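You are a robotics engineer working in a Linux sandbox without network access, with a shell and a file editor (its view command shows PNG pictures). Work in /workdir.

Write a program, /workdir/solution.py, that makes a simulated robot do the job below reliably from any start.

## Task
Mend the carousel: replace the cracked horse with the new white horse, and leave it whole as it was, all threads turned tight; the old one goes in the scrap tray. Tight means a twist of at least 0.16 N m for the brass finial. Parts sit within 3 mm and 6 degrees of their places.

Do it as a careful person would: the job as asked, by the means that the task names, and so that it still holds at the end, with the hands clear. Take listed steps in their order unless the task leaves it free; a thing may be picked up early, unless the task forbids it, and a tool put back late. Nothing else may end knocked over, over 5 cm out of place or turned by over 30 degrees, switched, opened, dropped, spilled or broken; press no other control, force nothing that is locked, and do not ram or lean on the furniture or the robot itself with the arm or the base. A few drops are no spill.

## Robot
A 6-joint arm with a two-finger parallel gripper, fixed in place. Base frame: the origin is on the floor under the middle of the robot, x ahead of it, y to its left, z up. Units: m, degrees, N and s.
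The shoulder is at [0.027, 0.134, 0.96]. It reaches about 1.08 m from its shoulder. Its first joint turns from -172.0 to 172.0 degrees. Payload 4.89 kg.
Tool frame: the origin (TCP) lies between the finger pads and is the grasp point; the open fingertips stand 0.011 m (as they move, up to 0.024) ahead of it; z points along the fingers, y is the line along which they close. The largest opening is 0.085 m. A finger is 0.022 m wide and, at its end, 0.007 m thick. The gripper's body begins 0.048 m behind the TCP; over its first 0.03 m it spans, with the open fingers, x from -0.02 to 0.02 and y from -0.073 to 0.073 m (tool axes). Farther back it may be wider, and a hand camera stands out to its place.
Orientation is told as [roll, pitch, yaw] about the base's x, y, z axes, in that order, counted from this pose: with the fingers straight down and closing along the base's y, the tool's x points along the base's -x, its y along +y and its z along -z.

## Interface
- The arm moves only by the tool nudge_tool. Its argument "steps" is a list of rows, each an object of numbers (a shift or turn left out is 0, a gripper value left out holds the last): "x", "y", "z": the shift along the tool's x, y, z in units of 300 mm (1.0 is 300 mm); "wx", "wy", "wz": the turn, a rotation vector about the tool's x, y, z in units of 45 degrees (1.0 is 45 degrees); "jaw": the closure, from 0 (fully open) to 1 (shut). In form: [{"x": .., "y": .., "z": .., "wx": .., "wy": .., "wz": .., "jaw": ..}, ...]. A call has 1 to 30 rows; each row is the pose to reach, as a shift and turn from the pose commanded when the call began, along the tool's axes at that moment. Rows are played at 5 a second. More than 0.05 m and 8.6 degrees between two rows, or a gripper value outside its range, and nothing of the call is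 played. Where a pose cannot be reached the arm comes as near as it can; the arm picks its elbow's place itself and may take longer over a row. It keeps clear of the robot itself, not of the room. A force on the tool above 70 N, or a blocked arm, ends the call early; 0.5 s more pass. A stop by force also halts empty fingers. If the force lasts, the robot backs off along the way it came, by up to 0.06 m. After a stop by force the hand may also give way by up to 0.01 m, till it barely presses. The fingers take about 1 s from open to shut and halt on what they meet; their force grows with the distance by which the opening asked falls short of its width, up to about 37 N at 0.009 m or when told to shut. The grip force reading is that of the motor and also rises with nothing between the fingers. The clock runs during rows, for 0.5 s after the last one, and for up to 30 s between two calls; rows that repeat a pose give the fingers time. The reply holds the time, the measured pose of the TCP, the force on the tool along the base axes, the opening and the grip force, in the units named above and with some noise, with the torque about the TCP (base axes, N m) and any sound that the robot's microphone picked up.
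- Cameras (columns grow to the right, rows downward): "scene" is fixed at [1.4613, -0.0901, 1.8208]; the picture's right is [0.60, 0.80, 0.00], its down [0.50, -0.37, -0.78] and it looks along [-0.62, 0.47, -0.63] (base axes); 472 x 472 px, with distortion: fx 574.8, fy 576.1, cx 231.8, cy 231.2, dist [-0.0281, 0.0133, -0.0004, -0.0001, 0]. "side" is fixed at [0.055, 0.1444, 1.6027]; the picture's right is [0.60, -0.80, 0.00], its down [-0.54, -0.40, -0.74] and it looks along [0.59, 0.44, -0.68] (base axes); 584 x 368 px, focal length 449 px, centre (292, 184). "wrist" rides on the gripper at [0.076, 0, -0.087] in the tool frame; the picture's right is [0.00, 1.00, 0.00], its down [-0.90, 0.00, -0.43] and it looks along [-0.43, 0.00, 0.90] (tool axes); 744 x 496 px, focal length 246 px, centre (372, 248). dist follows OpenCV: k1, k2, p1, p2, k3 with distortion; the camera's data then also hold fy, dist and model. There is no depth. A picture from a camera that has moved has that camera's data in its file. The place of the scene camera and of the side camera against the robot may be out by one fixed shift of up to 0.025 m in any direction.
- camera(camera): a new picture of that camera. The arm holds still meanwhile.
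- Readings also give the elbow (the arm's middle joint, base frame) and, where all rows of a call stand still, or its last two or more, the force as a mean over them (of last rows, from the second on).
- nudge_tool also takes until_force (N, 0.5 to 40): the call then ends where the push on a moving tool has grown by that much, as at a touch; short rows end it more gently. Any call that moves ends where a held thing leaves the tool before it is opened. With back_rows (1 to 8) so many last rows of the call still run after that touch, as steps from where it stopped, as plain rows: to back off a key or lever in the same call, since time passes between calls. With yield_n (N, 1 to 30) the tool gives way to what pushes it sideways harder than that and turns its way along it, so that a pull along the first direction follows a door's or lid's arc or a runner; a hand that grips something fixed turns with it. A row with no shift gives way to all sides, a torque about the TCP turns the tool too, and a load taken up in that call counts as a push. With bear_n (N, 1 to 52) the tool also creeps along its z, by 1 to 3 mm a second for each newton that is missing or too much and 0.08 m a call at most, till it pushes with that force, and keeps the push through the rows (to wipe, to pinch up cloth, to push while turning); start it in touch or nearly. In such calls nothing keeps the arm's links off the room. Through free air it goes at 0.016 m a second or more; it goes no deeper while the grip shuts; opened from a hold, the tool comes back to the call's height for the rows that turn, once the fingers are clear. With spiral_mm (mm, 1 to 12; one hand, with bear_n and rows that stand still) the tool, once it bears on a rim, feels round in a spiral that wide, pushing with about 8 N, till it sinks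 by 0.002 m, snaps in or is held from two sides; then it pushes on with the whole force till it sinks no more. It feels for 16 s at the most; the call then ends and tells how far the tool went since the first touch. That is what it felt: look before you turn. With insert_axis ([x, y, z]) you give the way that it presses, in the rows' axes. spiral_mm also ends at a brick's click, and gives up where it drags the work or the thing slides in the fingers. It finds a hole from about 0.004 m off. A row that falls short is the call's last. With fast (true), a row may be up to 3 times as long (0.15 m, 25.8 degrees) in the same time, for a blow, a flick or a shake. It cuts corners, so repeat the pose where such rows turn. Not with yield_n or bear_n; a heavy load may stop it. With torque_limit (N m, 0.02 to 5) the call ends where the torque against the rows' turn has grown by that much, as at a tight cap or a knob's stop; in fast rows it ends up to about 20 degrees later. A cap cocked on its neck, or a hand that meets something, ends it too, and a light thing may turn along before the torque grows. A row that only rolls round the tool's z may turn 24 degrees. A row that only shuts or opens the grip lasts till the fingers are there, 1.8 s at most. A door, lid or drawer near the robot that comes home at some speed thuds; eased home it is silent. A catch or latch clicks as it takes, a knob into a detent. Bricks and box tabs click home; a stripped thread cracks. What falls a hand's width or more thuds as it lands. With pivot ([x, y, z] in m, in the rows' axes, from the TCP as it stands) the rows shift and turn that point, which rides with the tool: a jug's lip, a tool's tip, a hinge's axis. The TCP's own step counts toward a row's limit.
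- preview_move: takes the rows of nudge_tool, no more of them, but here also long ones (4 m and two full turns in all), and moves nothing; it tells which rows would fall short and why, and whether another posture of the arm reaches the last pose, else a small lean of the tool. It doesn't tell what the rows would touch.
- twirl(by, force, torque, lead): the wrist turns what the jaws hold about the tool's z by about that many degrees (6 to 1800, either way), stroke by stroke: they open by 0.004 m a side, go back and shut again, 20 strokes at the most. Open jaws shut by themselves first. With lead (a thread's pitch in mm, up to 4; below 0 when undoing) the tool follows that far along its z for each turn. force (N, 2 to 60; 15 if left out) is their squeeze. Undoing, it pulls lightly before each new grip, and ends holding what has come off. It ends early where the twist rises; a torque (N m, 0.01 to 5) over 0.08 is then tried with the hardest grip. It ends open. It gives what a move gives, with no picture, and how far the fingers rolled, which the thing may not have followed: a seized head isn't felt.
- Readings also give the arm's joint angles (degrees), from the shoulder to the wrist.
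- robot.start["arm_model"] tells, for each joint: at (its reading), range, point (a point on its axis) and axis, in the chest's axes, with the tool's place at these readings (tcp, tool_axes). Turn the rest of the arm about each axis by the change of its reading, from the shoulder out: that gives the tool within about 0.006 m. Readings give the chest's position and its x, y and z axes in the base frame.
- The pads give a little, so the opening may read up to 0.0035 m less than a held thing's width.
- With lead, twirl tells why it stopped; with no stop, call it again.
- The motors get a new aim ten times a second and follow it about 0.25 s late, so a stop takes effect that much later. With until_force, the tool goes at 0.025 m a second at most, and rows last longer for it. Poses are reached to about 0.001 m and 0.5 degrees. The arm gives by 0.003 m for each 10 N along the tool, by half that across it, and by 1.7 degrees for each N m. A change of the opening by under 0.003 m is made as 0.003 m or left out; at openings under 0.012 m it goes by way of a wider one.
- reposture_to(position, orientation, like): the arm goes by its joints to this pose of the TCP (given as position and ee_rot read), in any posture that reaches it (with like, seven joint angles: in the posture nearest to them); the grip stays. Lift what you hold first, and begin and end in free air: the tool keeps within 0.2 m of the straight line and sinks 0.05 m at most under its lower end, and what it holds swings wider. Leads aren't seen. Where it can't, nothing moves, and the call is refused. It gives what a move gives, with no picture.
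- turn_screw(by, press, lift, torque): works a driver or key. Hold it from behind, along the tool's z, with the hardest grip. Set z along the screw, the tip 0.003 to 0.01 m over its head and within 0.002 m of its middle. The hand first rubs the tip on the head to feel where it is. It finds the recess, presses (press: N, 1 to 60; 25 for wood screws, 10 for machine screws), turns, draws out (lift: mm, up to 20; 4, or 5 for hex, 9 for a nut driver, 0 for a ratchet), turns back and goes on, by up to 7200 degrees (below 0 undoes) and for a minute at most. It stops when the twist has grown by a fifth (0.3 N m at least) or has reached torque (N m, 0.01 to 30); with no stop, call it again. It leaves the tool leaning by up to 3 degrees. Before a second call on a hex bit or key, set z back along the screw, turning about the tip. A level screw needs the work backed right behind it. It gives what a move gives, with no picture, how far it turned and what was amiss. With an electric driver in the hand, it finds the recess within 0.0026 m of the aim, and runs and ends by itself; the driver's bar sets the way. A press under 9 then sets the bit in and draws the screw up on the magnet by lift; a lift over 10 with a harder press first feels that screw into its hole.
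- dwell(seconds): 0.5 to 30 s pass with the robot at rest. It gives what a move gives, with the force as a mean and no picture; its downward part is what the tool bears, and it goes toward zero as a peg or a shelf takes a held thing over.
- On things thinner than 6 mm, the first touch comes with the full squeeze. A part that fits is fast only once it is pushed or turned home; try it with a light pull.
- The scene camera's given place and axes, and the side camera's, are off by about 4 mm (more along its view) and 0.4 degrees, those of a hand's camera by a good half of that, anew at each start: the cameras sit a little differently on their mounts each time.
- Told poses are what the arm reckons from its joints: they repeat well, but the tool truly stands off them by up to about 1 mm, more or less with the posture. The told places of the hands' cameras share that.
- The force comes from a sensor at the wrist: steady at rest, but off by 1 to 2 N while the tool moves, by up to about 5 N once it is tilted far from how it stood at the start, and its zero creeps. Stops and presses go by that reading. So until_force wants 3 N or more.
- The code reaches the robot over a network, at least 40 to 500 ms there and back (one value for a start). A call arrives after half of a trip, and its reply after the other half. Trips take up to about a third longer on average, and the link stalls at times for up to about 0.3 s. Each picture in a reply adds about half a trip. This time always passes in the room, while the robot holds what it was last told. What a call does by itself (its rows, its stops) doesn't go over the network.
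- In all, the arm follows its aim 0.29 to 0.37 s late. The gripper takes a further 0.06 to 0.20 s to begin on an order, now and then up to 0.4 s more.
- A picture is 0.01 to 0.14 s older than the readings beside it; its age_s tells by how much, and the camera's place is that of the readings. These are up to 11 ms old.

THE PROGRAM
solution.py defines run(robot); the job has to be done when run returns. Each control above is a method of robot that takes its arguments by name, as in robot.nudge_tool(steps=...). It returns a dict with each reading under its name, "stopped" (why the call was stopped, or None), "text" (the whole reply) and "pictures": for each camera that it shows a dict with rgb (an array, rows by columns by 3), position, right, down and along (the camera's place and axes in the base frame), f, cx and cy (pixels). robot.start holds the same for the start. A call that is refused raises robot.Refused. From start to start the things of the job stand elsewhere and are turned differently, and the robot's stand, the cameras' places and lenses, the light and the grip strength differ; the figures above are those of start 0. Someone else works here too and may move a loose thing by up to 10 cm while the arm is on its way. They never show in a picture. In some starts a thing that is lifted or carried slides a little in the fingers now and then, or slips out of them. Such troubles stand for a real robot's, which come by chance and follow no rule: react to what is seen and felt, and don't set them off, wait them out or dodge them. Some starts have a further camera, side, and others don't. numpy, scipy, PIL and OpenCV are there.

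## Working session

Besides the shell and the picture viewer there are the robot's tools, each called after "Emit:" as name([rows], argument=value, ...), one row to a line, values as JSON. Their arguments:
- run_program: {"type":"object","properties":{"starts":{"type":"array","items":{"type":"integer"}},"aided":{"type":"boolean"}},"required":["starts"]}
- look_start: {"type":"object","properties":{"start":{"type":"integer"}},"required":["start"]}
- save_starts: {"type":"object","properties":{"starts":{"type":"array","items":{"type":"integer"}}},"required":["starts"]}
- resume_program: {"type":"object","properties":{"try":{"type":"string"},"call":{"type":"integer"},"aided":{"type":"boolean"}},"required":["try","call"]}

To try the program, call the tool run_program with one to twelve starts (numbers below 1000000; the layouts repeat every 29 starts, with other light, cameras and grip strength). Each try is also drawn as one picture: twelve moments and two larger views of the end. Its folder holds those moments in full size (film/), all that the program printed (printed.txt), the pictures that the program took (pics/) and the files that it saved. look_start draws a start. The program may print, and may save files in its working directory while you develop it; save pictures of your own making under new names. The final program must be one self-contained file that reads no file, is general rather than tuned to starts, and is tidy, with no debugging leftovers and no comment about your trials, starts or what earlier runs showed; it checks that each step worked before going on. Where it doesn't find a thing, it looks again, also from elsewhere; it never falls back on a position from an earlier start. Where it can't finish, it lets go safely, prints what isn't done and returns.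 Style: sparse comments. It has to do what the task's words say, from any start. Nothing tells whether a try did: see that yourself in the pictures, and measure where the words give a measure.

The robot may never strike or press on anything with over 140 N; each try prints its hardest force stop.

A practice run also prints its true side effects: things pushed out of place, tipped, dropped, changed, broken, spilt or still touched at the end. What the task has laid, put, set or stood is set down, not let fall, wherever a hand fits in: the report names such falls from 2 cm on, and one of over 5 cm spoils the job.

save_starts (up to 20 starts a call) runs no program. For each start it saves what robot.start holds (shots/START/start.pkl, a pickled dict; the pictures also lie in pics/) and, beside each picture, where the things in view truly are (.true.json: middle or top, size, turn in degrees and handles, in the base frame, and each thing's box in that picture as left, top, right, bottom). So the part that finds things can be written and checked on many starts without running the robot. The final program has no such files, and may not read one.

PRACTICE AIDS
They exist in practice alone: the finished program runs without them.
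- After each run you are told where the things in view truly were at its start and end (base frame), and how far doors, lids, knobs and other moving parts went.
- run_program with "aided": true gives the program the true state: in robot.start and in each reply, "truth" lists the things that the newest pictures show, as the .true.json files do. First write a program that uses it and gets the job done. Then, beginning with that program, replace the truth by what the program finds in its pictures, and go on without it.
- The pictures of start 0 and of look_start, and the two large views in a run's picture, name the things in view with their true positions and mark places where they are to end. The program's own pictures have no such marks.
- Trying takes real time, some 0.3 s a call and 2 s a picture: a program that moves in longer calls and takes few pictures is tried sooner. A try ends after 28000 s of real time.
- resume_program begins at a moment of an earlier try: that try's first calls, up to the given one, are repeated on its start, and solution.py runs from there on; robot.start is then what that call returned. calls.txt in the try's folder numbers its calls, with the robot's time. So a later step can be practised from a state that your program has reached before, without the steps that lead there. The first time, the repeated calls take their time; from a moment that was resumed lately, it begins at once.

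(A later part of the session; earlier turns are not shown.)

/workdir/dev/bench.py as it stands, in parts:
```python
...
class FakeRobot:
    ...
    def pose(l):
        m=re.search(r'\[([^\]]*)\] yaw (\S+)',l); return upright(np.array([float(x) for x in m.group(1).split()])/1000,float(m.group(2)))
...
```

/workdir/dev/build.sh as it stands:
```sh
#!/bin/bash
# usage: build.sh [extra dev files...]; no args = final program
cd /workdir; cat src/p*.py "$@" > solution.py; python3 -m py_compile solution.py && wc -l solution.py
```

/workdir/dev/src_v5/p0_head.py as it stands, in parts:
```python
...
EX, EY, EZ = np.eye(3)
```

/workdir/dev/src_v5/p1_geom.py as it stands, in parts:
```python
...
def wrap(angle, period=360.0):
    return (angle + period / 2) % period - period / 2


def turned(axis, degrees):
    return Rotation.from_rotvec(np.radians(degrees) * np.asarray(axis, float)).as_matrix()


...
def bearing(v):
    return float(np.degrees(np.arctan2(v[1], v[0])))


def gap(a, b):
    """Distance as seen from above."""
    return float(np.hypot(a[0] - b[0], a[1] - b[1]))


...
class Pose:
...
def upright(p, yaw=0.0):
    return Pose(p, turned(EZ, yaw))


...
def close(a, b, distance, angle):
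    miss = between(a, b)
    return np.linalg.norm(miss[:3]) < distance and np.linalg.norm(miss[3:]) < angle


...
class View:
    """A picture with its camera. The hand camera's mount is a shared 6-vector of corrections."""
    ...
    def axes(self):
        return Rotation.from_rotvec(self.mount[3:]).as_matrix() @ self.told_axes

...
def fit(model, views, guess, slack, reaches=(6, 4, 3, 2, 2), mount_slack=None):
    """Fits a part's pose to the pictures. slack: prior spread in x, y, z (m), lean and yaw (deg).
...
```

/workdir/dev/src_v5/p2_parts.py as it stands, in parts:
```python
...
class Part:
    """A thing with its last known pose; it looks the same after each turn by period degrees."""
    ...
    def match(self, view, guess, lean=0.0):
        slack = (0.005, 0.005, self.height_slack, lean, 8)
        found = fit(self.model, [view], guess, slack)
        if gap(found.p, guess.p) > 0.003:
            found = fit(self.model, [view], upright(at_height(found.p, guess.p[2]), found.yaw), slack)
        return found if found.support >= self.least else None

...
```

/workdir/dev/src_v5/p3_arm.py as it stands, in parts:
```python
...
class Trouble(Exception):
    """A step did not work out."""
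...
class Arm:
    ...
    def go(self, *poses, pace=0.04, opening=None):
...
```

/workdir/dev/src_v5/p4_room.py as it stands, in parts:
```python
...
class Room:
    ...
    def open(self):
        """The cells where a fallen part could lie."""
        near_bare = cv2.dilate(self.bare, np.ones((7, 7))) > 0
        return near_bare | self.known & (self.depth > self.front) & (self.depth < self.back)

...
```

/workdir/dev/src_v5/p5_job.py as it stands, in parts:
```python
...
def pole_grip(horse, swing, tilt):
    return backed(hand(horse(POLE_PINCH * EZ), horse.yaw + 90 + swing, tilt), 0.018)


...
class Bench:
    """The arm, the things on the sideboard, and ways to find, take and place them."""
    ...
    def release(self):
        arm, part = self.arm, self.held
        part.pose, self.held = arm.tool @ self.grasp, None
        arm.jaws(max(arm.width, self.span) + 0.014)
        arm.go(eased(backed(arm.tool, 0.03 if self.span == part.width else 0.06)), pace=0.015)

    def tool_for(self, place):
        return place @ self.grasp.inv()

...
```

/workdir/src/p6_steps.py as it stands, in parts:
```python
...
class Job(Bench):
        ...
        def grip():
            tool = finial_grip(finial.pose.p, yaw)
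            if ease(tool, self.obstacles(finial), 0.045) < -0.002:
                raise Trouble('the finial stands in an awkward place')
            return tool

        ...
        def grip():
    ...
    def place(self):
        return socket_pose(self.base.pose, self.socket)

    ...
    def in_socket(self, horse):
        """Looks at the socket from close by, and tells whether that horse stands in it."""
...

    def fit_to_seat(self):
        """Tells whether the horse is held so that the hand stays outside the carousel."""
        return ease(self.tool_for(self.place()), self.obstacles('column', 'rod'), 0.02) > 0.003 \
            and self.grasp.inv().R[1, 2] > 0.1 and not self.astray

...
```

```bash
cd /workdir; python3 dev/st.py 042 12; cat runs/039_start3022/printed.txt; python3 - <<'EOF'
import re
L=open('/workdir/runs/039_start3022/calls.txt').read().split('\n')
print(len(L)); print('\n'.join(l[:200] for l in L[120:160]))
EOF
grep -h "HAND new\|MATCH new" runs/04[12]_start3022/printed.txt | cut -c1-230
```

```text
== 042_start3016
92: lay finial 507,545,800 l0 c0
116: lay canopy 417,755,800 l0 c0
145: lay cracked horse 332,511,807 l80 c68
159: see cracked horse v28 near 355,566,810: 0.74 352,556,811 l90 c68 T 354,556,811 l90
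229: see finial v42 near 506,545,810: 0.68 506,544,815 l2 c-96 T 507,545,815 l0
328: The carousel is mended.
== 042_start3018
86: lay finial 381,670,800 l0 c0
111: lay canopy 501,700,800 l0 c0
140: lay cracked horse 322,467,807 l80 c56
154: see cracked horse v28 near 355,516,810: 0.75 351,508,811 l90 c59 T 352,507,811 l90
229: see finial v42 near 381,669,810: 0.80 381,669,815 l0 c78 T 382,669,815 l0
321: The carousel is mended.
== 042_start3022
91: lay finial 511,529,800 l0 c0
115: lay canopy 406,754,800 l0 c0
144: lay cracked horse 319,520,807 l80 c51
158: see cracked horse v28 near 356,566,810: 0.80 349,560,811 l90 c53 T 350,559,811 l90
235: see finial v42 near 511,529,810: 0.69 511,529,815 l0 c-141 T 511,528,815 l0
327: The carousel is mended.
The carousel is mended.
243
121 269.1 s nudge_tool
122 269.6 s camera
123 271.8 s nudge_tool
124 272.2 s camera
125 274.1 s nudge_tool
126 275.5 s dwell
127 278.9 s nudge_tool
128 280.3 s dwell
129 282.1 s nudge_tool
130 283.9 s nudge_tool
131 285.6 s nudge_tool
132 286.0 s camera
133 290.2 s nudge_tool
134 290.7 s camera
135 295.6 s nudge_tool
136 296.0 s camera
137 297.8 s nudge_tool
138 300.4 s nudge_tool
139 301.9 s nudge_tool
140 303.4 s nudge_tool
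141 304.9 s nudge_tool
142 306.8 s nudge_tool
143 308.7 s nudge_tool
144 309.2 s camera
145 314.1 s nudge_tool
146 314.5 s camera
147 316.5 s nudge_tool
148 318.0 s dwell
149 321.3 s nudge_tool
150 322.7 s dwell
151 323.1 s camera
152 325.0 s nudge_tool
153 329.4 s nudge_tool
154 330.9 s dwell
155 331.3 s camera
156 333.1 s nudge_tool
157 335.7 s nudge_tool
158 337.1 s dwell
159 338.8 s nudge_tool
160 340.7 s nudge_tool
MATCH new horse [627.  485.6 804.9] yaw 2.5 lean 0.4 sup 0.92 guess [627.1 485.5 804.9] yaw 2.7 lean 0.0 sup -1.00  TRUE [0.628, 0.486, 0.855] yaw 3.0 tilt 0 z [0.805, 0.906]
HAND new horse [627.2 485.5 824.6] yaw 2.5 lean 0.2 sup 0.92 moved [ 0.5 -0.3 -0.1]  TRUE [0.628, 0.486, 0.875] yaw 3.0 tilt 0 z [0.825, 0.926]
HAND new horse [595.2 573.6 863.7] yaw 20.3 lean 0.2 sup 0.72 moved [-0.1  0.2 -0.3]  TRUE [0.596, 0.574, 0.915] yaw 20.0 tilt 0 z [0.864, 0.965]
HAND new horse [578.7 622.  864. ] yaw 21.5 lean 0.3 sup 0.84 moved [-0.4 -0.1 -0. ]  TRUE [0.579, 0.622, 0.915] yaw 21.0 tilt 0 z [0.864, 0.965]
MATCH new horse [578.7 622.4 840.8] yaw 21.4 lean 0.3 sup 0.76 guess [579. 622. 841.] yaw 21.1 lean 0.0 sup -1.00  TRUE [0.58, 0.623, 0.891] yaw 21.0 tilt 0 z [0.841, 0.942]
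MATCH new horse [627.6 484.9 804.9] yaw 2.8 lean 0.4 sup 0.83 guess [628.1 485.4 805. ] yaw 2.7 lean 0.0 sup -1.00  TRUE [0.628, 0.486, 0.855] yaw 3.0 tilt 0 z [0.805, 0.906]
MATCH new horse [627.9 484.9 805. ] yaw -174.7 lean 0.4 sup 0.50 guess [628.1 485.4 805. ] yaw -177.3 lean 0.0 sup -1.00  TRUE [0.628, 0.486, 0.855] yaw 3.0 tilt 0 z [0.805, 0.906]
MATCH new horse [627.2 485.6 804.8] yaw 2.4 lean 0.2 sup 0.89 guess [627.3 485.4 804.9] yaw 2.6 lean 0.0 sup -1.00  TRUE [0.628, 0.486, 0.855] yaw 3.0 tilt 0 z [0.805, 0.906]
MATCH new horse [627.2 486.  804.9] yaw -89.7 lean 0.6 sup 0.53 guess [627.3 485.4 804.9] yaw -87.4 lean 0.0 sup -1.00  TRUE [0.628, 0.486, 0.855] yaw 3.0 tilt 0 z [0.805, 0.906]
HAND new horse [627.  485.7 825.1] yaw 2.7 lean 0.4 sup 0.88 moved [ 0.2  0.1 -0. ]  TRUE [0.628, 0.486, 0.876] yaw 3.0 tilt 0 z [0.825, 0.926]
HAND new horse [595.5 573.  864. ] yaw 20.1 lean 0.5 sup 0.77 moved [-0.6 -0.1 -0.2]  TRUE [0.596, 0.574, 0.915] yaw 20.0 tilt 0 z [0.864, 0.965]
HAND new horse [578.9 621.9 863.4] yaw 21.4 lean 0.3 sup 0.85 moved [-0.  -0.3 -0.1]  TRUE [0.58, 0.622, 0.914] yaw 21.0 tilt 0 z [0.864, 0.965]
MATCH new horse [578.8 622.4 840.8] yaw 21.5 lean 0.5 sup 0.74 guess [578.9 622.  841. ] yaw 21.2 lean 0.0 sup -1.00  TRUE [0.58, 0.622, 0.891] yaw 21.0 tilt 0 z [0.841, 0.942]
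```

```bash
cd /workdir; sed -n 160,185p runs/039_start3022/calls.txt | tr '\n' ';'; cat > /tmp/a.py <<'EOF'
from dev.lib import *
from PIL import Image
R='/workdir/runs/039_start3022/pics/'
names=[os.path.basename(f)[:3] for f in sorted(glob.glob(R+'*_wrist.png')) if 130<=int(os.path.basename(f)[:3])<=175]
print(names); ims=[]
for n in names:
    j=json.load(open(R+n+'_wrist.json')); j['rgb']=np.array(Image.open(R+n+'_wrist.png').convert('RGB'))
    v=View(j); v.raw=j['rgb']; v.name=n
    ims.append(cv2.putText(np.ascontiguousarray(j['rgb'][60:420,222:522,::-1][::-1,::-1]),n,(4,20),0,0.7,(0,255,255),2))
while len(ims)%5: ims.append(ims[0]*0)
cv2.imwrite('/tmp/a.png',cv2.resize(np.vstack([np.hstack(ims[i:i+5]) for i in range(0,len(ims),5)]),None,fx=1.3,fy=1.3))
EOF
python3 /tmp/a.py
```

```text
160 340.7 s nudge_tool;161 341.1 s camera;162 345.1 s nudge_tool;163 345.5 s camera;164 350.8 s nudge_tool;165 351.2 s camera;166 358.1 s nudge_tool;167 358.6 s camera;168 367.9 s nudge_tool;169 368.4 s camera;170 370.1 s nudge_tool;171 372.6 s nudge_tool;172 374.5 s nudge_tool;173 376.4 s nudge_tool;174 380.7 s nudge_tool;175 381.2 s camera;176 383.0 s nudge_tool;177 384.5 s nudge_tool;178 387.2 s nudge_tool;179 390.5 s nudge_tool;180 392.4 s nudge_tool;181 394.3 s nudge_tool;182 397.7 s nudge_tool;183 398.1 s camera;184 399.9 s nudge_tool;185 401.3 s nudge_tool;['131', '138', '140', '143', '145', '148', '153', '155', '158', '166', '169', '171']
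```

View /tmp/a.png

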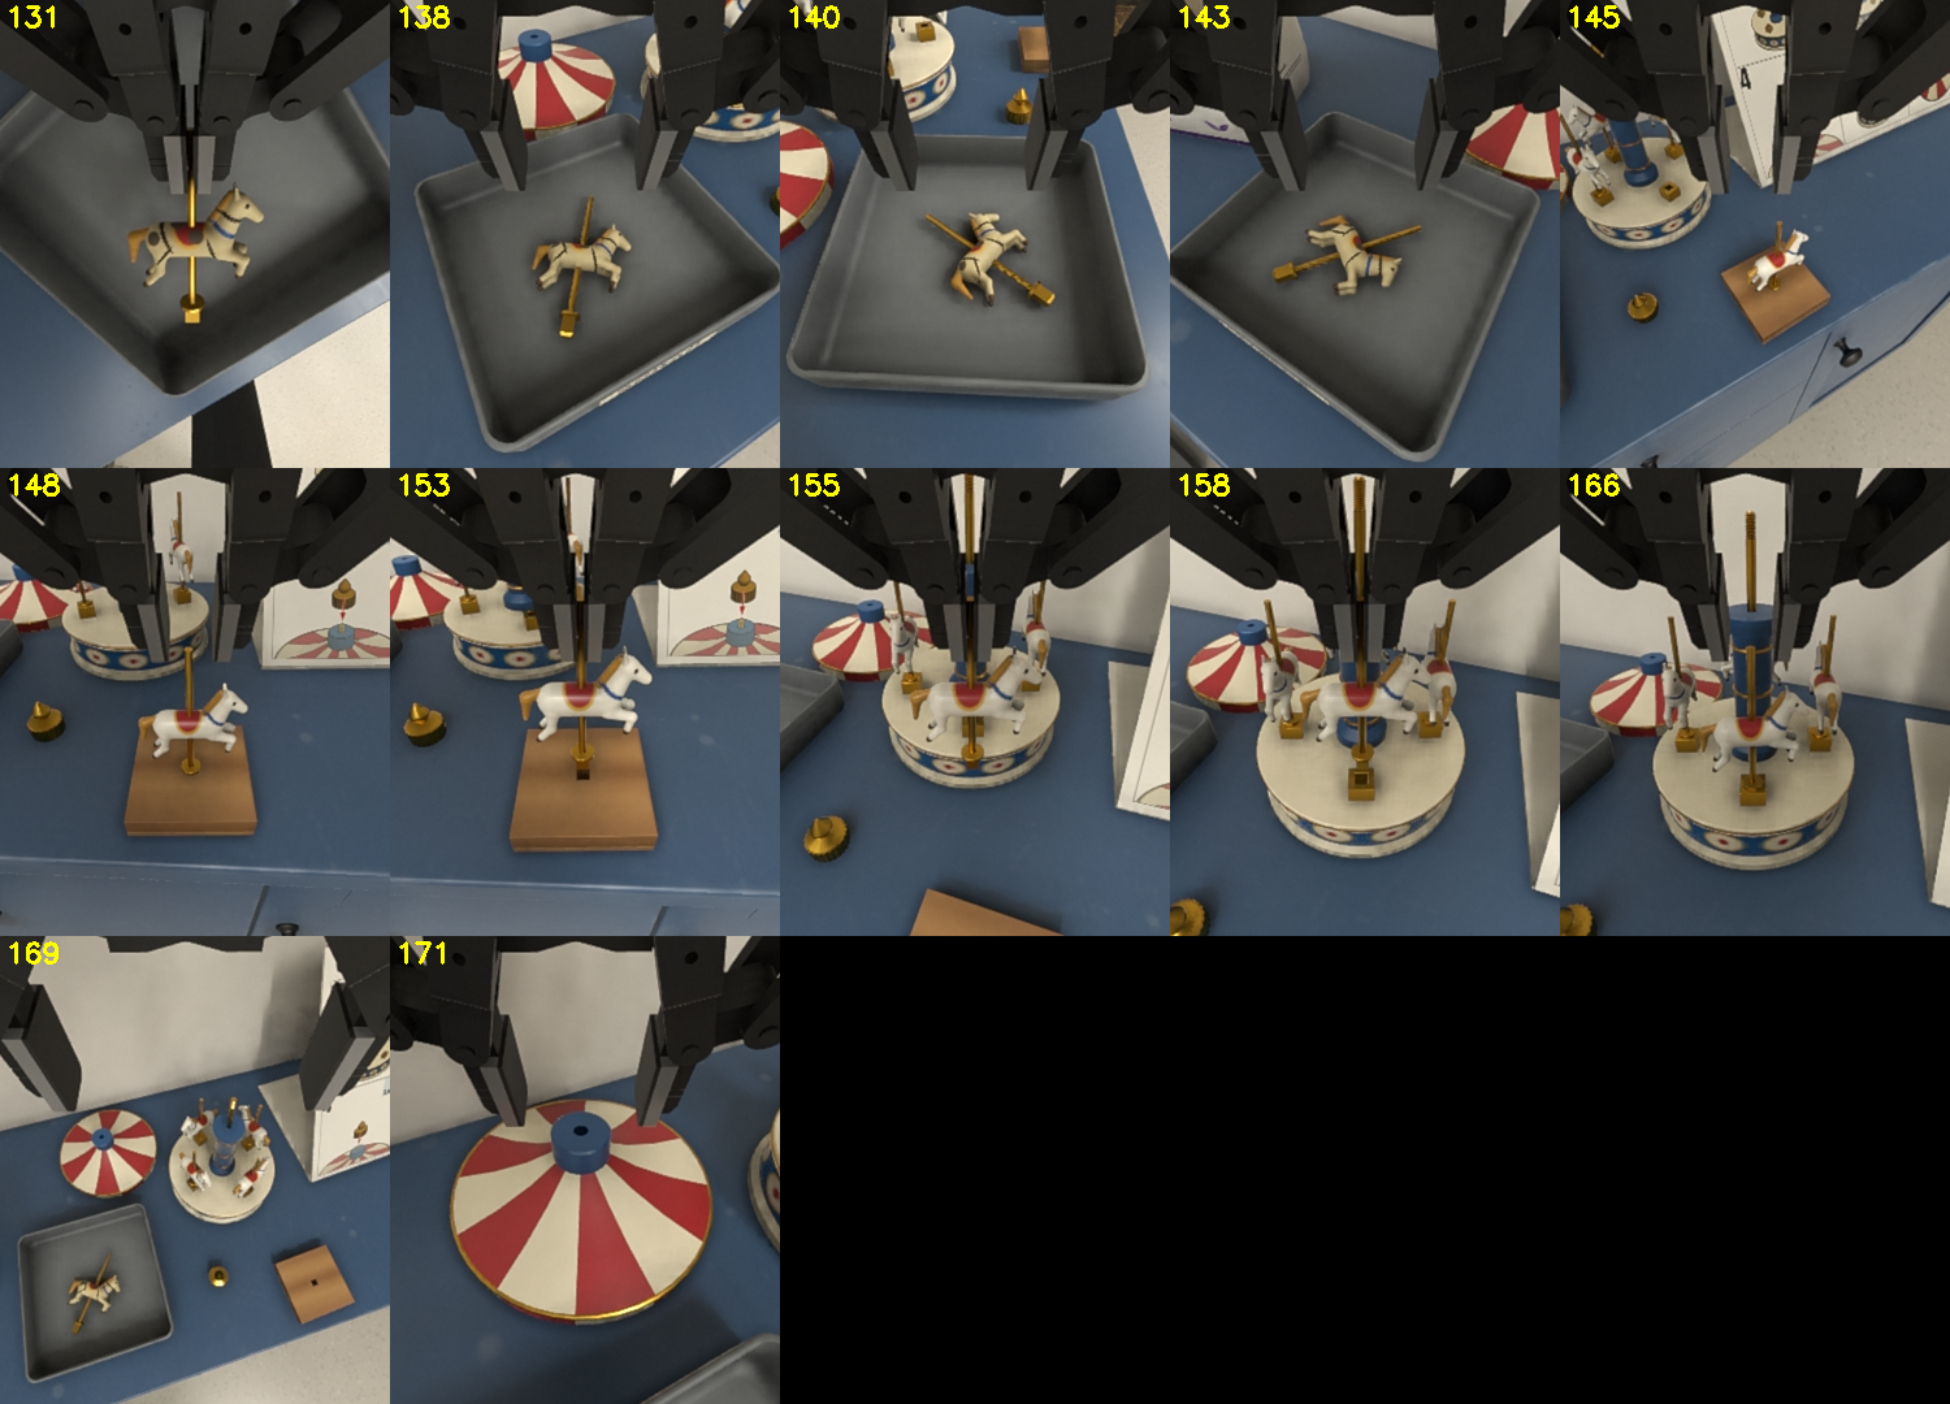

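```bash
cd /workdir; cat > /tmp/a.py <<'EOF'
from dev.lib import *
from PIL import Image
R='/workdir/runs/039_start3022/pics/'
base=Part('b',base_model,base_guesses,90); base.pose=upright((0.56,0.669,0.8),21)
ims=[]
for n,p,yaw in (('148',(0.628,0.486,0.805),3),('153',(0.628,0.486,0.825),3),('155',(0.596,0.574,0.864),20),('158',(0.579,0.622,0.864),21),('166',(0.579,0.622,0.841),21)):
    j=json.load(open(R+n+'_wrist.json')); j['rgb']=np.array(Image.open(R+n+'_wrist.png').convert('RGB'))
    v=View(j,0.003); v.raw=j['rgb']; v.name=n
    print(n,'camera yaw %.1f'%(bearing(v.axes[0])-90), 'base', ps(base.match(v,base.pose) or base.pose))
    for dy in (-6,-3,0,3,6):
        q=fit(horse_model,[v],upright(p,yaw+dy),(0.004,0.004,0.002,2,8)); q=fit(horse_model,[v],q,(0.002,0.002,0.001,2,3)); print('    ',dy,ps(q))
EOF
python3 /tmp/a.py
python3 - <<'EOF'
import glob,re,numpy as np
E={}
for f in sorted(glob.glob('/workdir/runs/0[234]*_start*/printed.txt')):
    for l in open(f):
        if l.startswith('LOOK'): who=l.split()[4]
        m=re.match(r'(HAND|MATCH) new horse \[.*?\] yaw (\S+) lean (\S+) sup (\S+).*TRUE .* yaw (\S+) tilt (\S+)',l)
        if m and float(m[3])<5 and float(m[4])>0.65 or m and m[1]=='HAND' and float(m[3])<5:
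            e=(float(m[2])-float(m[5])+180)%360-180
            E.setdefault((m[1],who),[]).append((e,f.split('/')[-2]))
for k,v in E.items():
    a=np.array([e for e,_ in v]); print(k,len(a),np.percentile(a,[0,5,50,95,100]).round(1),max(v,key=lambda x:abs(x[0]))[1])
EOF
```

```text
148 camera yaw -267.4 base [559.5  668.77 799.99] yaw 19.55 lean 0.00 sup 0.73
     -6 [625.57 487.29 804.31] yaw 2.39 lean 0.86 sup 0.88
     -3 [625.57 487.26 804.31] yaw 2.41 lean 0.84 sup 0.89
     0 [625.58 487.29 804.31] yaw 2.38 lean 0.86 sup 0.88
     3 [625.56 487.28 804.31] yaw 2.42 lean 0.86 sup 0.89
     6 [625.57 487.29 804.31] yaw 2.39 lean 0.87 sup 0.88
153 camera yaw -267.9 base [559.29 668.46 799.97] yaw 19.79 lean 0.00 sup 0.66
     -6 [625.   486.79 823.37] yaw 2.54 lean 0.67 sup 0.94
     -3 [625.01 486.8  823.37] yaw 2.52 lean 0.67 sup 0.94
     0 [625.03 486.82 823.39] yaw 2.51 lean 0.74 sup 0.94
     3 [625.01 486.79 823.36] yaw 2.53 lean 0.66 sup 0.94
     6 [625.05 486.79 823.4 ] yaw 2.48 lean 0.72 sup 0.94
155 camera yaw -250.6 base [558.82 669.28 799.83] yaw 21.39 lean 0.00 sup 0.69
     -6 [594.06 575.49 862.22] yaw 19.70 lean 0.79 sup 0.81
     -3 [594.02 575.54 862.21] yaw 19.71 lean 0.77 sup 0.80
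     0 [594.03 575.54 862.23] yaw 19.73 lean 0.78 sup 0.80
     3 [594.   575.54 862.21] yaw 19.75 lean 0.74 sup 0.81
     6 [593.98 575.56 862.21] yaw 19.72 lean 0.74 sup 0.80
158 camera yaw -249.6 base [558.99 669.39 799.76] yaw 21.40 lean 0.00 sup 0.76
     -6 [577.3  623.5  862.87] yaw 21.32 lean 0.60 sup 0.82
     -3 [577.25 623.5  862.84] yaw 21.35 lean 0.55 sup 0.82
     0 [577.25 623.51 862.85] yaw 21.38 lean 0.58 sup 0.82
     3 [577.31 623.55 862.88] yaw 21.30 lean 0.68 sup 0.81
     6 [577.24 623.49 862.83] yaw 21.40 lean 0.52 sup 0.81
166 camera yaw -248.7 base [559.12 669.53 799.76] yaw 21.24 lean 0.00 sup 0.80
     -6 [576.78 623.27 839.98] yaw 25.79 lean 0.55 sup 0.78
     -3 [576.78 623.26 839.95] yaw 25.81 lean 0.50 sup 0.79
     0 [576.77 623.28 839.97] yaw 25.81 lean 0.54 sup 0.78
     3 [576.76 623.27 839.96] yaw 25.82 lean 0.53 sup 0.79
     6 [576.76 623.26 839.96] yaw 25.82 lean 0.52 sup 0.78
('MATCH', 'fit_new.take_new.sight.look') 124 [-1.  -0.6 -0.1  0.4  0.8] 036_start2003
('HAND', 'fit_new.look') 350 [-1.4 -0.7  0.1  0.9 61.7] 027_start57
('MATCH', 'fit_new.in_socket.sight.look') 111 [-0.3 -0.1  0.5  1.   1.6] 027_start54
('HAND', 'fit_new.seat.look') 56 [-0.4 -0.   3.9  5.4  6.4] 025_start40
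('HAND', 'fit_new.stand_new.look') 5 [-1.3 -1.1  0.7 42.7 52.9] 027_start57
('HAND', 'fit_new.stand_new.seat.look') 50 [52.1 52.3 52.9 53.2 53.3] 027_start57
('HAND', 'recover.look') 1 [53.2 53.2 53.2 53.2 53.2] 027_start57
```

```bash
cd /workdir; python3 - <<'EOF'
import glob,re,numpy as np
v=[]
for f in sorted(glob.glob('/workdir/runs/0[234]*_start*/printed.txt')):
    for l in open(f):
        if l.startswith('LOOK'): who=l.split()[4]
        m=re.match(r'MATCH new horse \[(.*?)\] yaw (\S+) lean (\S+) sup (\S+) guess \[(.*?)\] yaw (\S+)',l)
        if m and 'in_socket' in who:
            v.append(((float(m[2])-float(m[6])+180)%360-180,float(m[3]),np.linalg.norm(np.array(m[1].split(),float)-np.array(m[5].split(),float)),f.split('/')[-2]))
a=np.array([x[:3] for x in v]); print(len(a)); print(np.percentile(a,[0,2,10,50,90,98,100],axis=0).round(1))
for x in sorted(v,key=lambda x:-abs(x[0]))[:8]: print(np.round(x[:3],1),x[3])
EOF
grep -n -B1 -A14 "fit_new.seat" runs/042_start3022/printed.txt | cut -c1-220 | head -30
```

```text
111
[[-1.1  0.1  0.1]
 [-0.7  0.1  0.1]
 [-0.5  0.2  0.3]
 [ 0.1  0.4  0.5]
 [ 0.7  0.6  0.9]
 [ 1.3  0.7  1. ]
 [ 3.3  1.   1.1]]
[3.3 0.6 0.9] 027_start49
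[1.5 0.3 0.1] 020_start8
[1.4 0.5 0.9] 027_start54
[1.1 0.3 0.7] 020_start13
[-1.1  0.6  0.6] 021_start15
[1.1 0.4 0.9] 041_start3017
[1.  0.4 0.6] 036_start2006
[0.9 0.6 0.6] 020_start6
188-SPOT carousel v35 [560.8 668.6 799.9] yaw 21.4 lean 0.0 sup 0.80  TRUE [0.56, 0.669, 0.899] yaw 21.0 tilt 0 z [0.8, 0.998]
189:  #134 291.1 fit_new.seat.settle.go [0.582, 0.6139, 0.9574] [-0.3, -25.1, 110.8] F[0.7, -0.3, 0.5] T0.02 w0.0040 g41 q6 -77  
190:  #135 292.5 fit_new.seat.feel [0.582, 0.614, 0.9575] [-0.4, -25.1, 110.8] F[0.57, -0.37, 0.38] T0.00 w0.0040 g41 q6 -77  
191:  #136 295.7 fit_new.seat.touch [0.5816, 0.6139, 0.943] [-0.3, -25.1, 110.8] F[0.4, 0.0, 0.5] T0.00 w0.0040 g41 q6 -77 stopped in row 11: TOUCH 
192:  #137 297.1 fit_new.seat.feel [0.5816, 0.6139, 0.943] [-0.3, -25.1, 110.8] F[0.37, -0.04, 0.29] T-0.01 w0.0040 g40 q6 -77  
193-  #138 299.0 fit_new.release.jaws [0.5816, 0.6139, 0.943] [-0.3, -25.1, 110.8] F[0.42, -0.05, 0.15] T-0.01 w0.0182 g0 q6 -77  
194-  #139 300.7 fit_new.release.go [0.5861, 0.6018, 0.9703] [-0.3, -25.1, 110.8] F[0.1, 0.1, -0.6] T-0.04 w0.0182 g0 q6 -78  
195-  #140 302.4 fit_new.in_socket.sight.travel.go [0.5901, 0.5937, 0.97] [-0.2, -35.2, 111.6] F[0.0, 0.1, 0.8] T-0.04 w0.0182 g0 q6 -82  
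196-LOOK v36 #141 302.4 fit_new.in_socket.sight.look [0.5901, 0.5937, 0.97] [-0.2, -35.2, 111.6]
197-SPOT carousel v36 [560.8 668.6 800. ] yaw 21.2 lean 0.0 sup 0.87  TRUE [0.56, 0.669, 0.899] yaw 21.0 tilt 0 z [0.8, 0.998]
198-MATCH new horse [578.8 622.4 840.8] yaw 21.5 lean 0.5 sup 0.74 guess [578.9 622.  841. ] yaw 21.2 lean 0.0 sup -1.00  TRUE [0.58, 0.622, 0.891] yaw 21.0 tilt 0 z [0.841, 0.942]
199-LIKE v36 yaw 21 1.00 coat rgb [143. 137. 124.]
200-  #142 307.2 close_canopy.take_canopy.search.travel.go [0.4887, 0.5726, 1.1699] [-0.1, 0.0, 73.4] F[-0.07, -0.57, -0.32] T0.00 w0.0851 g0 q6 -31  
201-LOOK v37 #143 307.2 close_canopy.take_canopy.search [0.4887, 0.5726, 1.1699] [-0.1, 0.0, 73.4]
202-SPOT canopy v37 [406.1 753.5 800.2] yaw 3.4 lean 0.0 sup 0.96  TRUE [0.406, 0.754, 0.827] yaw 33.0 tilt 0 z [0.8, 0.855]
203-SPOT tray v37 [356.  564.4 799.9] yaw -0.0 lean 0.0 sup 0.73  TRUE [0.355, 0.565, 0.804] yaw 0.0 tilt None z None
204-SPOT block v37 [627.9 485.9 800. ] yaw 2.2 lean 0.0 sup 1.00  TRUE [0.627, 0.486, 0.808] yaw 3.0 tilt 0 z [0.8, 0.816]
205-  #144 312.9 close_canopy.take_canopy.sight.travel.go [0.4001, 0.7402, 0.8991] [0.1, -14.9, 65.3] F[-0.6, -0.3, -0.3] T0.00 w0.0452 g0 q6 -10  
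206-LOOK v38 #145 312.9 close_canopy.take_canopy.sight.look [0.4001, 0.7402, 0.8991] [0.1, -14.9, 65.3]
```

```bash
cd /workdir; cat > /tmp/e.py <<'EOF'
from dev.ed import sub
sub(6,"close(found, self.place(), 0.003, 8):","close(found, self.place(), 0.003, 14):")
sub(6,"gap(new.pose.p, self.place().p) < 0.03 and self.in_socket(new):","gap(new.pose.p, self.place().p) < 0.03 and self.new_sits():")
sub(6,'''        if not self.in_socket(new):
            raise Trouble('the new horse does not sit in its socket')
''','''        if not self.new_sits():
            raise Trouble('the new horse does not sit in its socket')

    def new_sits(self):
        """Looks whether the new horse is in its socket. The peg has play: if askew, the horse is turned back."""
        new = self.new
        for tolerance in (2.5, 2.5, 4.0, 5.0):
            if not self.in_socket(new):
                return False
            askew = wrap(new.pose.yaw - self.place().yaw)
            if abs(askew) < tolerance:
                return True
            self.grip(new, pole_grip(new.pose, 0, 35))
            self.arm.go(self.tool_for(Pose(new.pose.p, turned(EZ, -askew) @ new.pose.R)))
            self.release()
        raise Trouble('the new horse stands askew')
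''')
EOF
python3 /tmp/e.py; cat > dev/askew.py <<'EOF'
_seat0 = Bench.seat
def _seat1(self, place, depth, holder):
    _seat0(self, place, depth, holder)
    if self.held is self.new:
        by = 10 if self.centre[0] > 0.5 else -10
        p = self.arm.tool @ self.grasp
        self.arm.go(self.tool_for(Pose(p.p, turned(EZ, by) @ p.R)))
        print('ASKEW by', by)
Bench.seat = _seat1
def _stop(self): raise SystemExit
Job.close_canopy = lambda self: None
Job.screw_on = lambda self: None
EOF
dev/build.sh dev/hook.py dev/askew.py
```

```text
2087 solution.py
```

Emit:
run_program(starts=[3022,3017], aided=true)

```text
start 3022: the program ran to its end; ended at 332 s after 158 calls; force stops 0; side effects: none; picture: runs/043_start3022/film.png
truly, at the start (base frame, m): carousel base middle [0.56, 0.669, 0.899], turned 21.0 degrees; white horse middle [0.628, 0.486, 0.855], turned 3.0 degrees; white horse middle [0.607, 0.688, 0.891], turned 111.0 degrees; white horse middle [0.541, 0.715, 0.891], turned -159.0 degrees; white horse middle [0.514, 0.65, 0.891], turned -69.0 degrees; striped canopy middle [0.56, 0.669, 0.961], turned 21.0 degrees; brass finial middle [0.56, 0.669, 1.004], turned 21.0 degrees; cracked horse middle [0.579, 0.622, 0.891], turned 21.0 degrees; scrap tray top [0.355, 0.565, 0.804], turned 0.0 degrees
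truly, at the end (base frame, m): carousel base middle [0.56, 0.669, 0.899], turned 21.0 degrees; white horse middle [0.58, 0.623, 0.891], turned 21.0 degrees; white horse middle [0.607, 0.688, 0.891], turned 111.0 degrees; white horse middle [0.541, 0.715, 0.891], turned -159.0 degrees; white horse middle [0.514, 0.65, 0.891], turned -69.0 degrees; striped canopy middle [0.405, 0.754, 0.827], turned 34.0 degrees; brass finial middle [0.51, 0.528, 0.815], turned 36.0 degrees; cracked horse middle [0.353, 0.558, 0.811], turned -37.0 degrees; scrap tray top [0.355, 0.565, 0.804], turned 0.0 degrees; scrap tray middle [0.355, 0.565, 0.817], turned 0.0 degrees; wooden block middle [0.627, 0.486, 0.808], turned 3.0 degrees
truly, parts that move: top wrapping sideboard drawer slides from 0 (shut) to 308 (open) mm: 0 at the start, 0 to 0 on the way, 0 at the end; middle wrapping sideboard drawer slides from 0 (shut) to 308 (open) mm: 0 at the start, 0 to 0 on the way, 0 at the end
                                                                                                                                                                                                                                                                                                                                                                                                                                                                                                                                                                                                                                                                                                                                                                                                                                                                                                                                                                                                                                                                                                                                                                                                                                                                                                                                                                                                                                                                 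                                                                                                                                                                                                                                                                                                                                                                                                                                                                                                                                                                                                                                                                                                                                                                                                                                                                                                                                                                                                                                                                                                                                 .

start 3017: the program ran to its end; ended at 320 s after 157 calls; force stops 0; side effects: none; picture: runs/043_start3017/film.png
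truly, at the start (base frame, m): carousel base middle [0.474, 0.638, 0.899], turned 10.0 degrees; white horse middle [0.664, 0.503, 0.855], turned 13.0 degrees; white horse middle [0.523, 0.647, 0.891], turned 100.0 degrees; white horse middle [0.465, 0.687, 0.891], turned -170.0 degrees; white horse middle [0.425, 0.629, 0.891], turned -80.0 degrees; striped canopy middle [0.474, 0.638, 0.961], turned 10.0 degrees; brass finial middle [0.474, 0.638, 1.004], turned 10.0 degrees; cracked horse middle [0.483, 0.589, 0.891], turned 10.0 degrees; scrap tray top [0.255, 0.565, 0.804], turned 0.0 degrees
truly, at the end (base frame, m): carousel base middle [0.474, 0.638, 0.899], turned 10.0 degrees; white horse middle [0.483, 0.589, 0.891], turned 9.0 degrees; white horse middle [0.523, 0.647, 0.891], turned 100.0 degrees; white horse middle [0.465, 0.687, 0.891], turned -170.0 degrees; white horse middle [0.425, 0.628, 0.891], turned -80.0 degrees; striped canopy middle [0.349, 0.753, 0.827], turned 22.0 degrees; brass finial middle [0.424, 0.498, 0.815], turned 28.0 degrees; cracked horse middle [0.252, 0.558, 0.811], turned -27.0 degrees; scrap tray top [0.255, 0.565, 0.804], turned 0.0 degrees; scrap tray middle [0.255, 0.565, 0.817], turned 0.0 degrees; wooden block middle [0.663, 0.503, 0.808], turned 13.0 degrees
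truly, parts that move: top wrapping sideboard drawer slides from 0 (shut) to 308 (open) mm: 0 at the start, 0 to 0 on the way, 0 at the end; middle wrapping sideboard drawer slides from 0 (shut) to 308 (open) mm: 0 at the start, 0 to 0 on the way, 0 at the end
                                                                                                                                                                                                                                                                                                                                                                                                                                                                                                                                                                                                                                                                                                                                                                                                                                                                                                                                                                                                                                                                                                                                                                                                                                                                                                                                                                                                                                                                                                                                                                                                                                                                                                                                                                                                                                                                                                                                                                                                                                                                                                                                                                                                                          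                                                                                                                                                                                                                                                                                                                                                                        .
```

```bash
cd /workdir; for r in runs/043_*; do echo $r; grep -B2 -A32 ASKEW $r/printed.txt | cut -c1-200 | grep -v "^ *$"; done
```

```text
runs/043_start3017
  #142 295.1 fit_new.seat.feel [0.4846, 0.5806, 0.9433] [0.0, -24.2, 99.9] F[-0.05, 0.1, 2.14] T0.03 w0.0040 g39 q6 -62  
  #143 296.8 fit_new.go [0.4831, 0.5804, 0.9436] [0.2, -24.1, 89.9] F[-0.3, 0.2, 1.5] T0.09 w0.0040 g39 q6 -51  
ASKEW by -10
  #144 298.4 fit_new.release.jaws [0.4831, 0.5804, 0.9436] [0.2, -24.1, 89.9] F[0.43, 0.39, 1.56] T0.06 w0.0181 g0 q6 -51  
  #145 300.2 fit_new.release.go [0.4831, 0.5683, 0.9713] [0.2, -24.1, 89.9] F[-0.6, 1.0, 0.4] T-0.06 w0.0181 g0 q6 -52  
  #146 302.1 fit_new.new_sits.in_socket.sight.travel.go [0.4882, 0.5585, 0.9703] [0.0, -34.7, 99.6] F[0.0, 1.1, 0.6] T0.02 w0.0181 g0 q6 -65  
LOOK v36 #147 302.1 fit_new.new_sits.in_socket.sight.look [0.4882, 0.5585, 0.9703] [0.0, -34.7, 99.6]
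SPOT carousel v36 [474.4 637.6 799.6] yaw 9.5 lean 0.0 sup 0.84  TRUE [0.474, 0.638, 0.899] yaw 10.0 tilt 0 z [0.8, 0.998]
MATCH new horse [482.5 588.6 840.4] yaw 5.1 lean 0.4 sup 0.72 guess [482.7 588.3 840.6] yaw 9.5 lean 0.0 sup -1.00  TRUE [0.484, 0.589, 0.891] yaw 5.0 tilt 0 z [0.841, 0.942]
LIKE v36 yaw 5 1.00 coat rgb [179. 172. 159.]
  #148 304.1 fit_new.new_sits.grip.settle.go [0.4848, 0.5609, 0.9654] [0.0, -35.3, 95.0] F[0.1, 0.5, 0.8] T0.03 w0.0181 g0 q6 -59  
  #149 306.5 fit_new.new_sits.grip.touch [0.4835, 0.5785, 0.9412] [0.0, -35.3, 95.0] F[-0.3, 0.0, 1.0] T-0.02 w0.0181 g0 q6 -57  
  #150 307.9 fit_new.new_sits.grip.settle.go [0.4835, 0.5784, 0.9413] [0.0, -35.3, 95.0] F[-0.3, 0.1, 1.1] T-0.01 w0.0181 g0 q6 -57  
  #151 309.7 fit_new.new_sits.grip.jaws [0.4834, 0.5785, 0.9413] [-0.4, -34.9, 95.2] F[-0.43, 0.44, 0.64] T-0.01 w0.0040 g39 q6 -57  
  #152 311.1 fit_new.new_sits.go [0.4843, 0.5785, 0.9412] [0.3, -35.0, 99.3] F[0.3, 0.0, 0.7] T0.03 w0.0040 g39 q6 -63  
  #153 312.6 fit_new.new_sits.release.jaws [0.4844, 0.5784, 0.9411] [0.4, -35.0, 99.2] F[0.09, 0.2, 0.82] T0.02 w0.0181 g0 q6 -63  
  #154 314.2 fit_new.new_sits.release.go [0.4874, 0.5613, 0.9658] [0.3, -35.0, 99.3] F[0.3, 0.8, -0.1] T0.02 w0.0181 g0 q6 -64  
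  #155 315.6 fit_new.new_sits.in_socket.sight.travel.go [0.4877, 0.558, 0.9701] [0.0, -34.6, 99.4] F[0.1, 1.8, 0.6] T0.03 w0.0181 g0 q6 -65  
LOOK v37 #156 315.6 fit_new.new_sits.in_socket.sight.look [0.4877, 0.558, 0.9701] [0.0, -34.6, 99.4]
SPOT carousel v37 [474.3 637.6 799.5] yaw 9.6 lean 0.0 sup 0.82  TRUE [0.474, 0.638, 0.899] yaw 10.0 tilt 0 z [0.8, 0.998]
MATCH new horse [481.9 589.1 840.3] yaw 9.6 lean 0.5 sup 0.81 guess [482.7 588.3 840.5] yaw 9.6 lean 0.0 sup -1.00  TRUE [0.483, 0.589, 0.891] yaw 9.0 tilt 0 z [0.841, 0.942]
LIKE v37 yaw 10 1.00 coat rgb [175. 167. 153.]
  #157 319.8 finish.travel.go [0.4086, 0.5366, 1.1703] [-0.2, -0.2, 77.2] F[-0.36, -0.18, 1.15] T-0.03 w0.0181 g0 q6 -32  
The carousel is mended.
CPU 13
runs/043_start3022
  #143 306.0 fit_new.seat.feel [0.5825, 0.6146, 0.9436] [0.3, -24.9, 111.4] F[0.06, -0.41, 0.38] T-0.04 w0.0040 g40 q6 -78  
  #144 307.7 fit_new.go [0.5834, 0.6154, 0.9437] [0.3, -24.9, 121.2] F[-0.3, 0.2, 0.7] T-0.05 w0.0040 g41 q6 -89  
ASKEW by 10
  #145 309.5 fit_new.release.jaws [0.5834, 0.6155, 0.9437] [0.3, -24.9, 121.2] F[0.12, 0.05, 0.36] T-0.03 w0.0182 g0 q6 -88  
  #146 311.2 fit_new.release.go [0.5906, 0.6044, 0.971] [0.3, -24.9, 121.2] F[0.1, -0.1, -0.1] T-0.06 w0.0182 g0 q6 -90  
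  #147 313.1 fit_new.new_sits.in_socket.sight.travel.go [0.5905, 0.5939, 0.9702] [0.0, -35.1, 111.8] F[0.6, 0.5, 0.7] T0.01 w0.0182 g0 q6 -82  
LOOK v36 #148 313.1 fit_new.new_sits.in_socket.sight.look [0.5905, 0.5939, 0.9702] [0.0, -35.1, 111.8]
SPOT carousel v36 [561.  668.6 799.8] yaw 21.0 lean 0.0 sup 0.85  TRUE [0.56, 0.669, 0.899] yaw 21.0 tilt 0 z [0.8, 0.998]
MATCH new horse [578.8 622.2 840.8] yaw 25.6 lean 0.3 sup 0.74 guess [578.9 621.9 840.8] yaw 21.0 lean 0.0 sup -1.00  TRUE [0.579, 0.623, 0.891] yaw 25.0 tilt 0 z [0.841, 0.942]
LIKE v36 yaw 26 1.00 coat rgb [150. 143. 128.]
  #149 315.2 fit_new.new_sits.grip.settle.go [0.5911, 0.5975, 0.966] [0.0, -35.1, 115.6] F[0.7, -0.6, 0.5] T-0.03 w0.0182 g0 q6 -87  
  #150 317.7 fit_new.new_sits.grip.touch [0.5832, 0.6122, 0.9415] [0.0, -35.1, 115.6] F[0.4, -0.3, 0.3] T-0.04 w0.0182 g0 q6 -85  
  #151 319.1 fit_new.new_sits.grip.settle.go [0.5836, 0.613, 0.9417] [0.0, -35.1, 115.6] F[0.5, -0.2, -0.1] T-0.02 w0.0182 g0 q6 -85  
  #152 321.0 fit_new.new_sits.grip.jaws [0.5835, 0.613, 0.9417] [0.0, -35.1, 115.6] F[0.23, -0.4, 0.12] T-0.02 w0.0040 g41 q6 -85  
  #153 322.5 fit_new.new_sits.go [0.5832, 0.6128, 0.9418] [0.2, -35.1, 111.1] F[0.6, -0.1, 1.0] T0.01 w0.0040 g40 q6 -80  
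  #154 324.1 fit_new.new_sits.release.jaws [0.5832, 0.6128, 0.9417] [0.2, -35.1, 111.1] F[0.53, -0.22, 0.9] T-0.01 w0.0182 g0 q6 -80  
  #155 325.8 fit_new.new_sits.release.go [0.5896, 0.5964, 0.9666] [0.2, -35.1, 111.1] F[0.2, 0.0, 0.0] T-0.05 w0.0182 g0 q6 -81  
  #156 327.3 fit_new.new_sits.in_socket.sight.travel.go [0.5898, 0.594, 0.9702] [-0.1, -34.9, 110.9] F[0.5, 0.3, 0.0] T-0.02 w0.0182 g0 q6 -81  
LOOK v37 #157 327.3 fit_new.new_sits.in_socket.sight.look [0.5898, 0.594, 0.9702] [-0.1, -34.9, 110.9]
SPOT carousel v37 [560.8 668.8 799.9] yaw 21.1 lean 0.0 sup 0.83  TRUE [0.56, 0.669, 0.899] yaw 21.0 tilt 0 z [0.8, 0.998]
MATCH new horse [578.7 622.5 840.7] yaw 21.7 lean 0.3 sup 0.73 guess [578.8 622.2 840.9] yaw 21.1 lean 0.0 sup -1.00  TRUE [0.58, 0.623, 0.891] yaw 21.0 tilt 0 z [0.841, 0.942]
LIKE v37 yaw 22 1.00 coat rgb [153. 146. 132.]
  #158 331.8 finish.travel.go [0.4885, 0.5724, 1.1702] [-0.2, 0.1, 73.4] F[-0.2, -0.08, -0.15] T0.01 w0.0182 g0 q6 -31  
The carousel is mended.
CPU 13
```

```bash
cd /workdir; cat > /tmp/e.py <<'EOF'
from dev.ed import sub
s=open('/workdir/src/p6_steps.py').read()
a=s.index('    def new_sits(self):'); b=s.index('    def fit_to_seat(self):')
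sub(6,s[a:b],'')
sub(6,"close(found, self.place(), 0.003, 14):","close(found, self.place(), 0.003, 8):")
sub(6,"< 0.03 and self.new_sits():","< 0.03 and self.in_socket(new):")
sub(6,"if not self.new_sits():","if not self.in_socket(new):")
EOF
python3 /tmp/e.py; dev/build.sh; python3 dev/lint.py; diff dev/final_039.py solution.py; cp solution.py dev/final_044.py; rm -rf dev/src_v6; cp -r src dev/src_v6; python3 -c "print([(s,s%29) for s in range(4000,4030)])"
```

```text
1971 solution.py
unused run
attrs stored never loaded set()
1605,1606c1605,1613
<         self.sight(finial, lambda: finial_grip(at_height(finial.pose.p, TABLE + 0.03), yaw), 0.045)
<         self.grip(finial, finial_grip(finial.pose.p, yaw))
---
> 
>         def grip():
>             tool = finial_grip(finial.pose.p, yaw)
>             if ease(tool, self.obstacles(finial), 0.045) < -0.002:
>                 raise Trouble('the finial stands in an awkward place')
>             return tool
> 
>         self.sight(finial, lambda: backed(grip(), 0.03), 0.045)
>         self.grip(finial, grip())
1821a1829,1846
>     def on_block(self, view):
>         """The new horse's pose in the block's axes, if it is seen there; its peg goes in four ways."""
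>         block = self.block.pose
>         matches = (self.new.match(view, block @ upright(BLOCK_SEAT * EZ, 90 * k), 1.5) for k in range(4))
>         best = max(filter(None, matches), key=lambda pose: pose.support, default=None)
>         return best and block.inv() @ best
> 
>     def new_grip(self, horse):
>         """The grip on the pole that leaves the most room, both at the block and at the socket."""
>         obstacles = self.obstacles(self.new)
> 
>         def margin(choice):
>             here, there = (pole_grip(pose, *choice) for pose in (horse, self.place()))
>             return min(0.012, ease(here, obstacles, 0.02), spare(there), spare(raised(there, 0.03)))
> 
>         choices = ((swing, tilt) for tilt in (25, 35, 10) for swing in (0, -15, 15, -30, 30, -45, 45))
>         return pole_grip(horse, *max(choices, key=margin))
> 
1824c1849
<         arm, new, block = self.arm, self.new, self.block
---
>         new, block = self.new, self.block
1826c1851
<         def aloof():
---
>         def aloof(swing):
1828,1835c1853
<             return eased(hand(at_height(block.pose.p - 0.06 * heading(away), 1.02), away + 20, 15))
< 
<         view = self.sight(block, aloof, 0.018)
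<         stand = max((upright(BLOCK_SEAT * EZ, 90 * k) for k in range(4)),
<                     key=lambda pose: horse_likeness(view, block.pose @ pose))
<         if horse_likeness(view, block.pose @ stand) < 0.5:
<             return False
<         obstacles = self.obstacles(new)
---
>             return eased(hand(at_height(block.pose.p - 0.06 * heading(away), 1.02), away + swing, 15))
1837,1849c1855,1867
<         def margin(choice):
<             here, there = (pole_grip(pose, *choice) for pose in (block.pose @ stand, self.place()))
<             return min(0.012, ease(here, obstacles, 0.02), spare(there), spare(raised(there, 0.03)))
< 
<         choice = max(((swing, tilt) for tilt in (25, 35, 10) for swing in (0, -15, 15, -30, 30, -45, 45)), key=margin)
<         view = self.sight(block, lambda: backed(pole_grip(block.pose @ stand, *choice), 0.035), height=0.99)
<         found = new.match(view, block.pose @ stand, 1.5)
<         if not found:
<             return False
<         new.pose = found
<         self.grip(new, pole_grip(new.pose, *choice))
<         arm.go(raised(arm.aim, 0.02), pace=0.006)
<         return True
---
>         views = (self.sight(block, lambda: aloof(swing), 0.018) for swing in (20, 65))
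>         stand = next(filter(None, map(self.on_block, views)), None)
>         for _ in range(3):
>             if not stand:
>                 break
>             view = self.sight(block, lambda: backed(self.new_grip(block.pose @ stand), 0.035), height=0.99)
>             before, stand = stand, self.on_block(view)
>             if stand and close(stand, before, 0.005, 15) and horse_likeness(view, block.pose @ stand) > 0.4:
>                 new.pose = block.pose @ stand
>                 self.grip(new, self.new_grip(new.pose))
>                 self.arm.go(raised(self.arm.aim, 0.02), pace=0.006)
>                 return True
>         return False
[(4000, 27), (4001, 28), (4002, 0), (4003, 1), (4004, 2), (4005, 3), (4006, 4), (4007, 5), (4008, 6), (4009, 7), (4010, 8), (4011, 9), (4012, 10), (4013, 11), (4014, 12), (4015, 13), (4016, 14), (4017, 15), (4018, 16), (4019, 17), (4020, 18), (4021, 19), (4022, 20), (4023, 21), (4024, 22), (4025, 23), (4026, 24), (4027, 25), (4028, 26), (4029, 27)]
```

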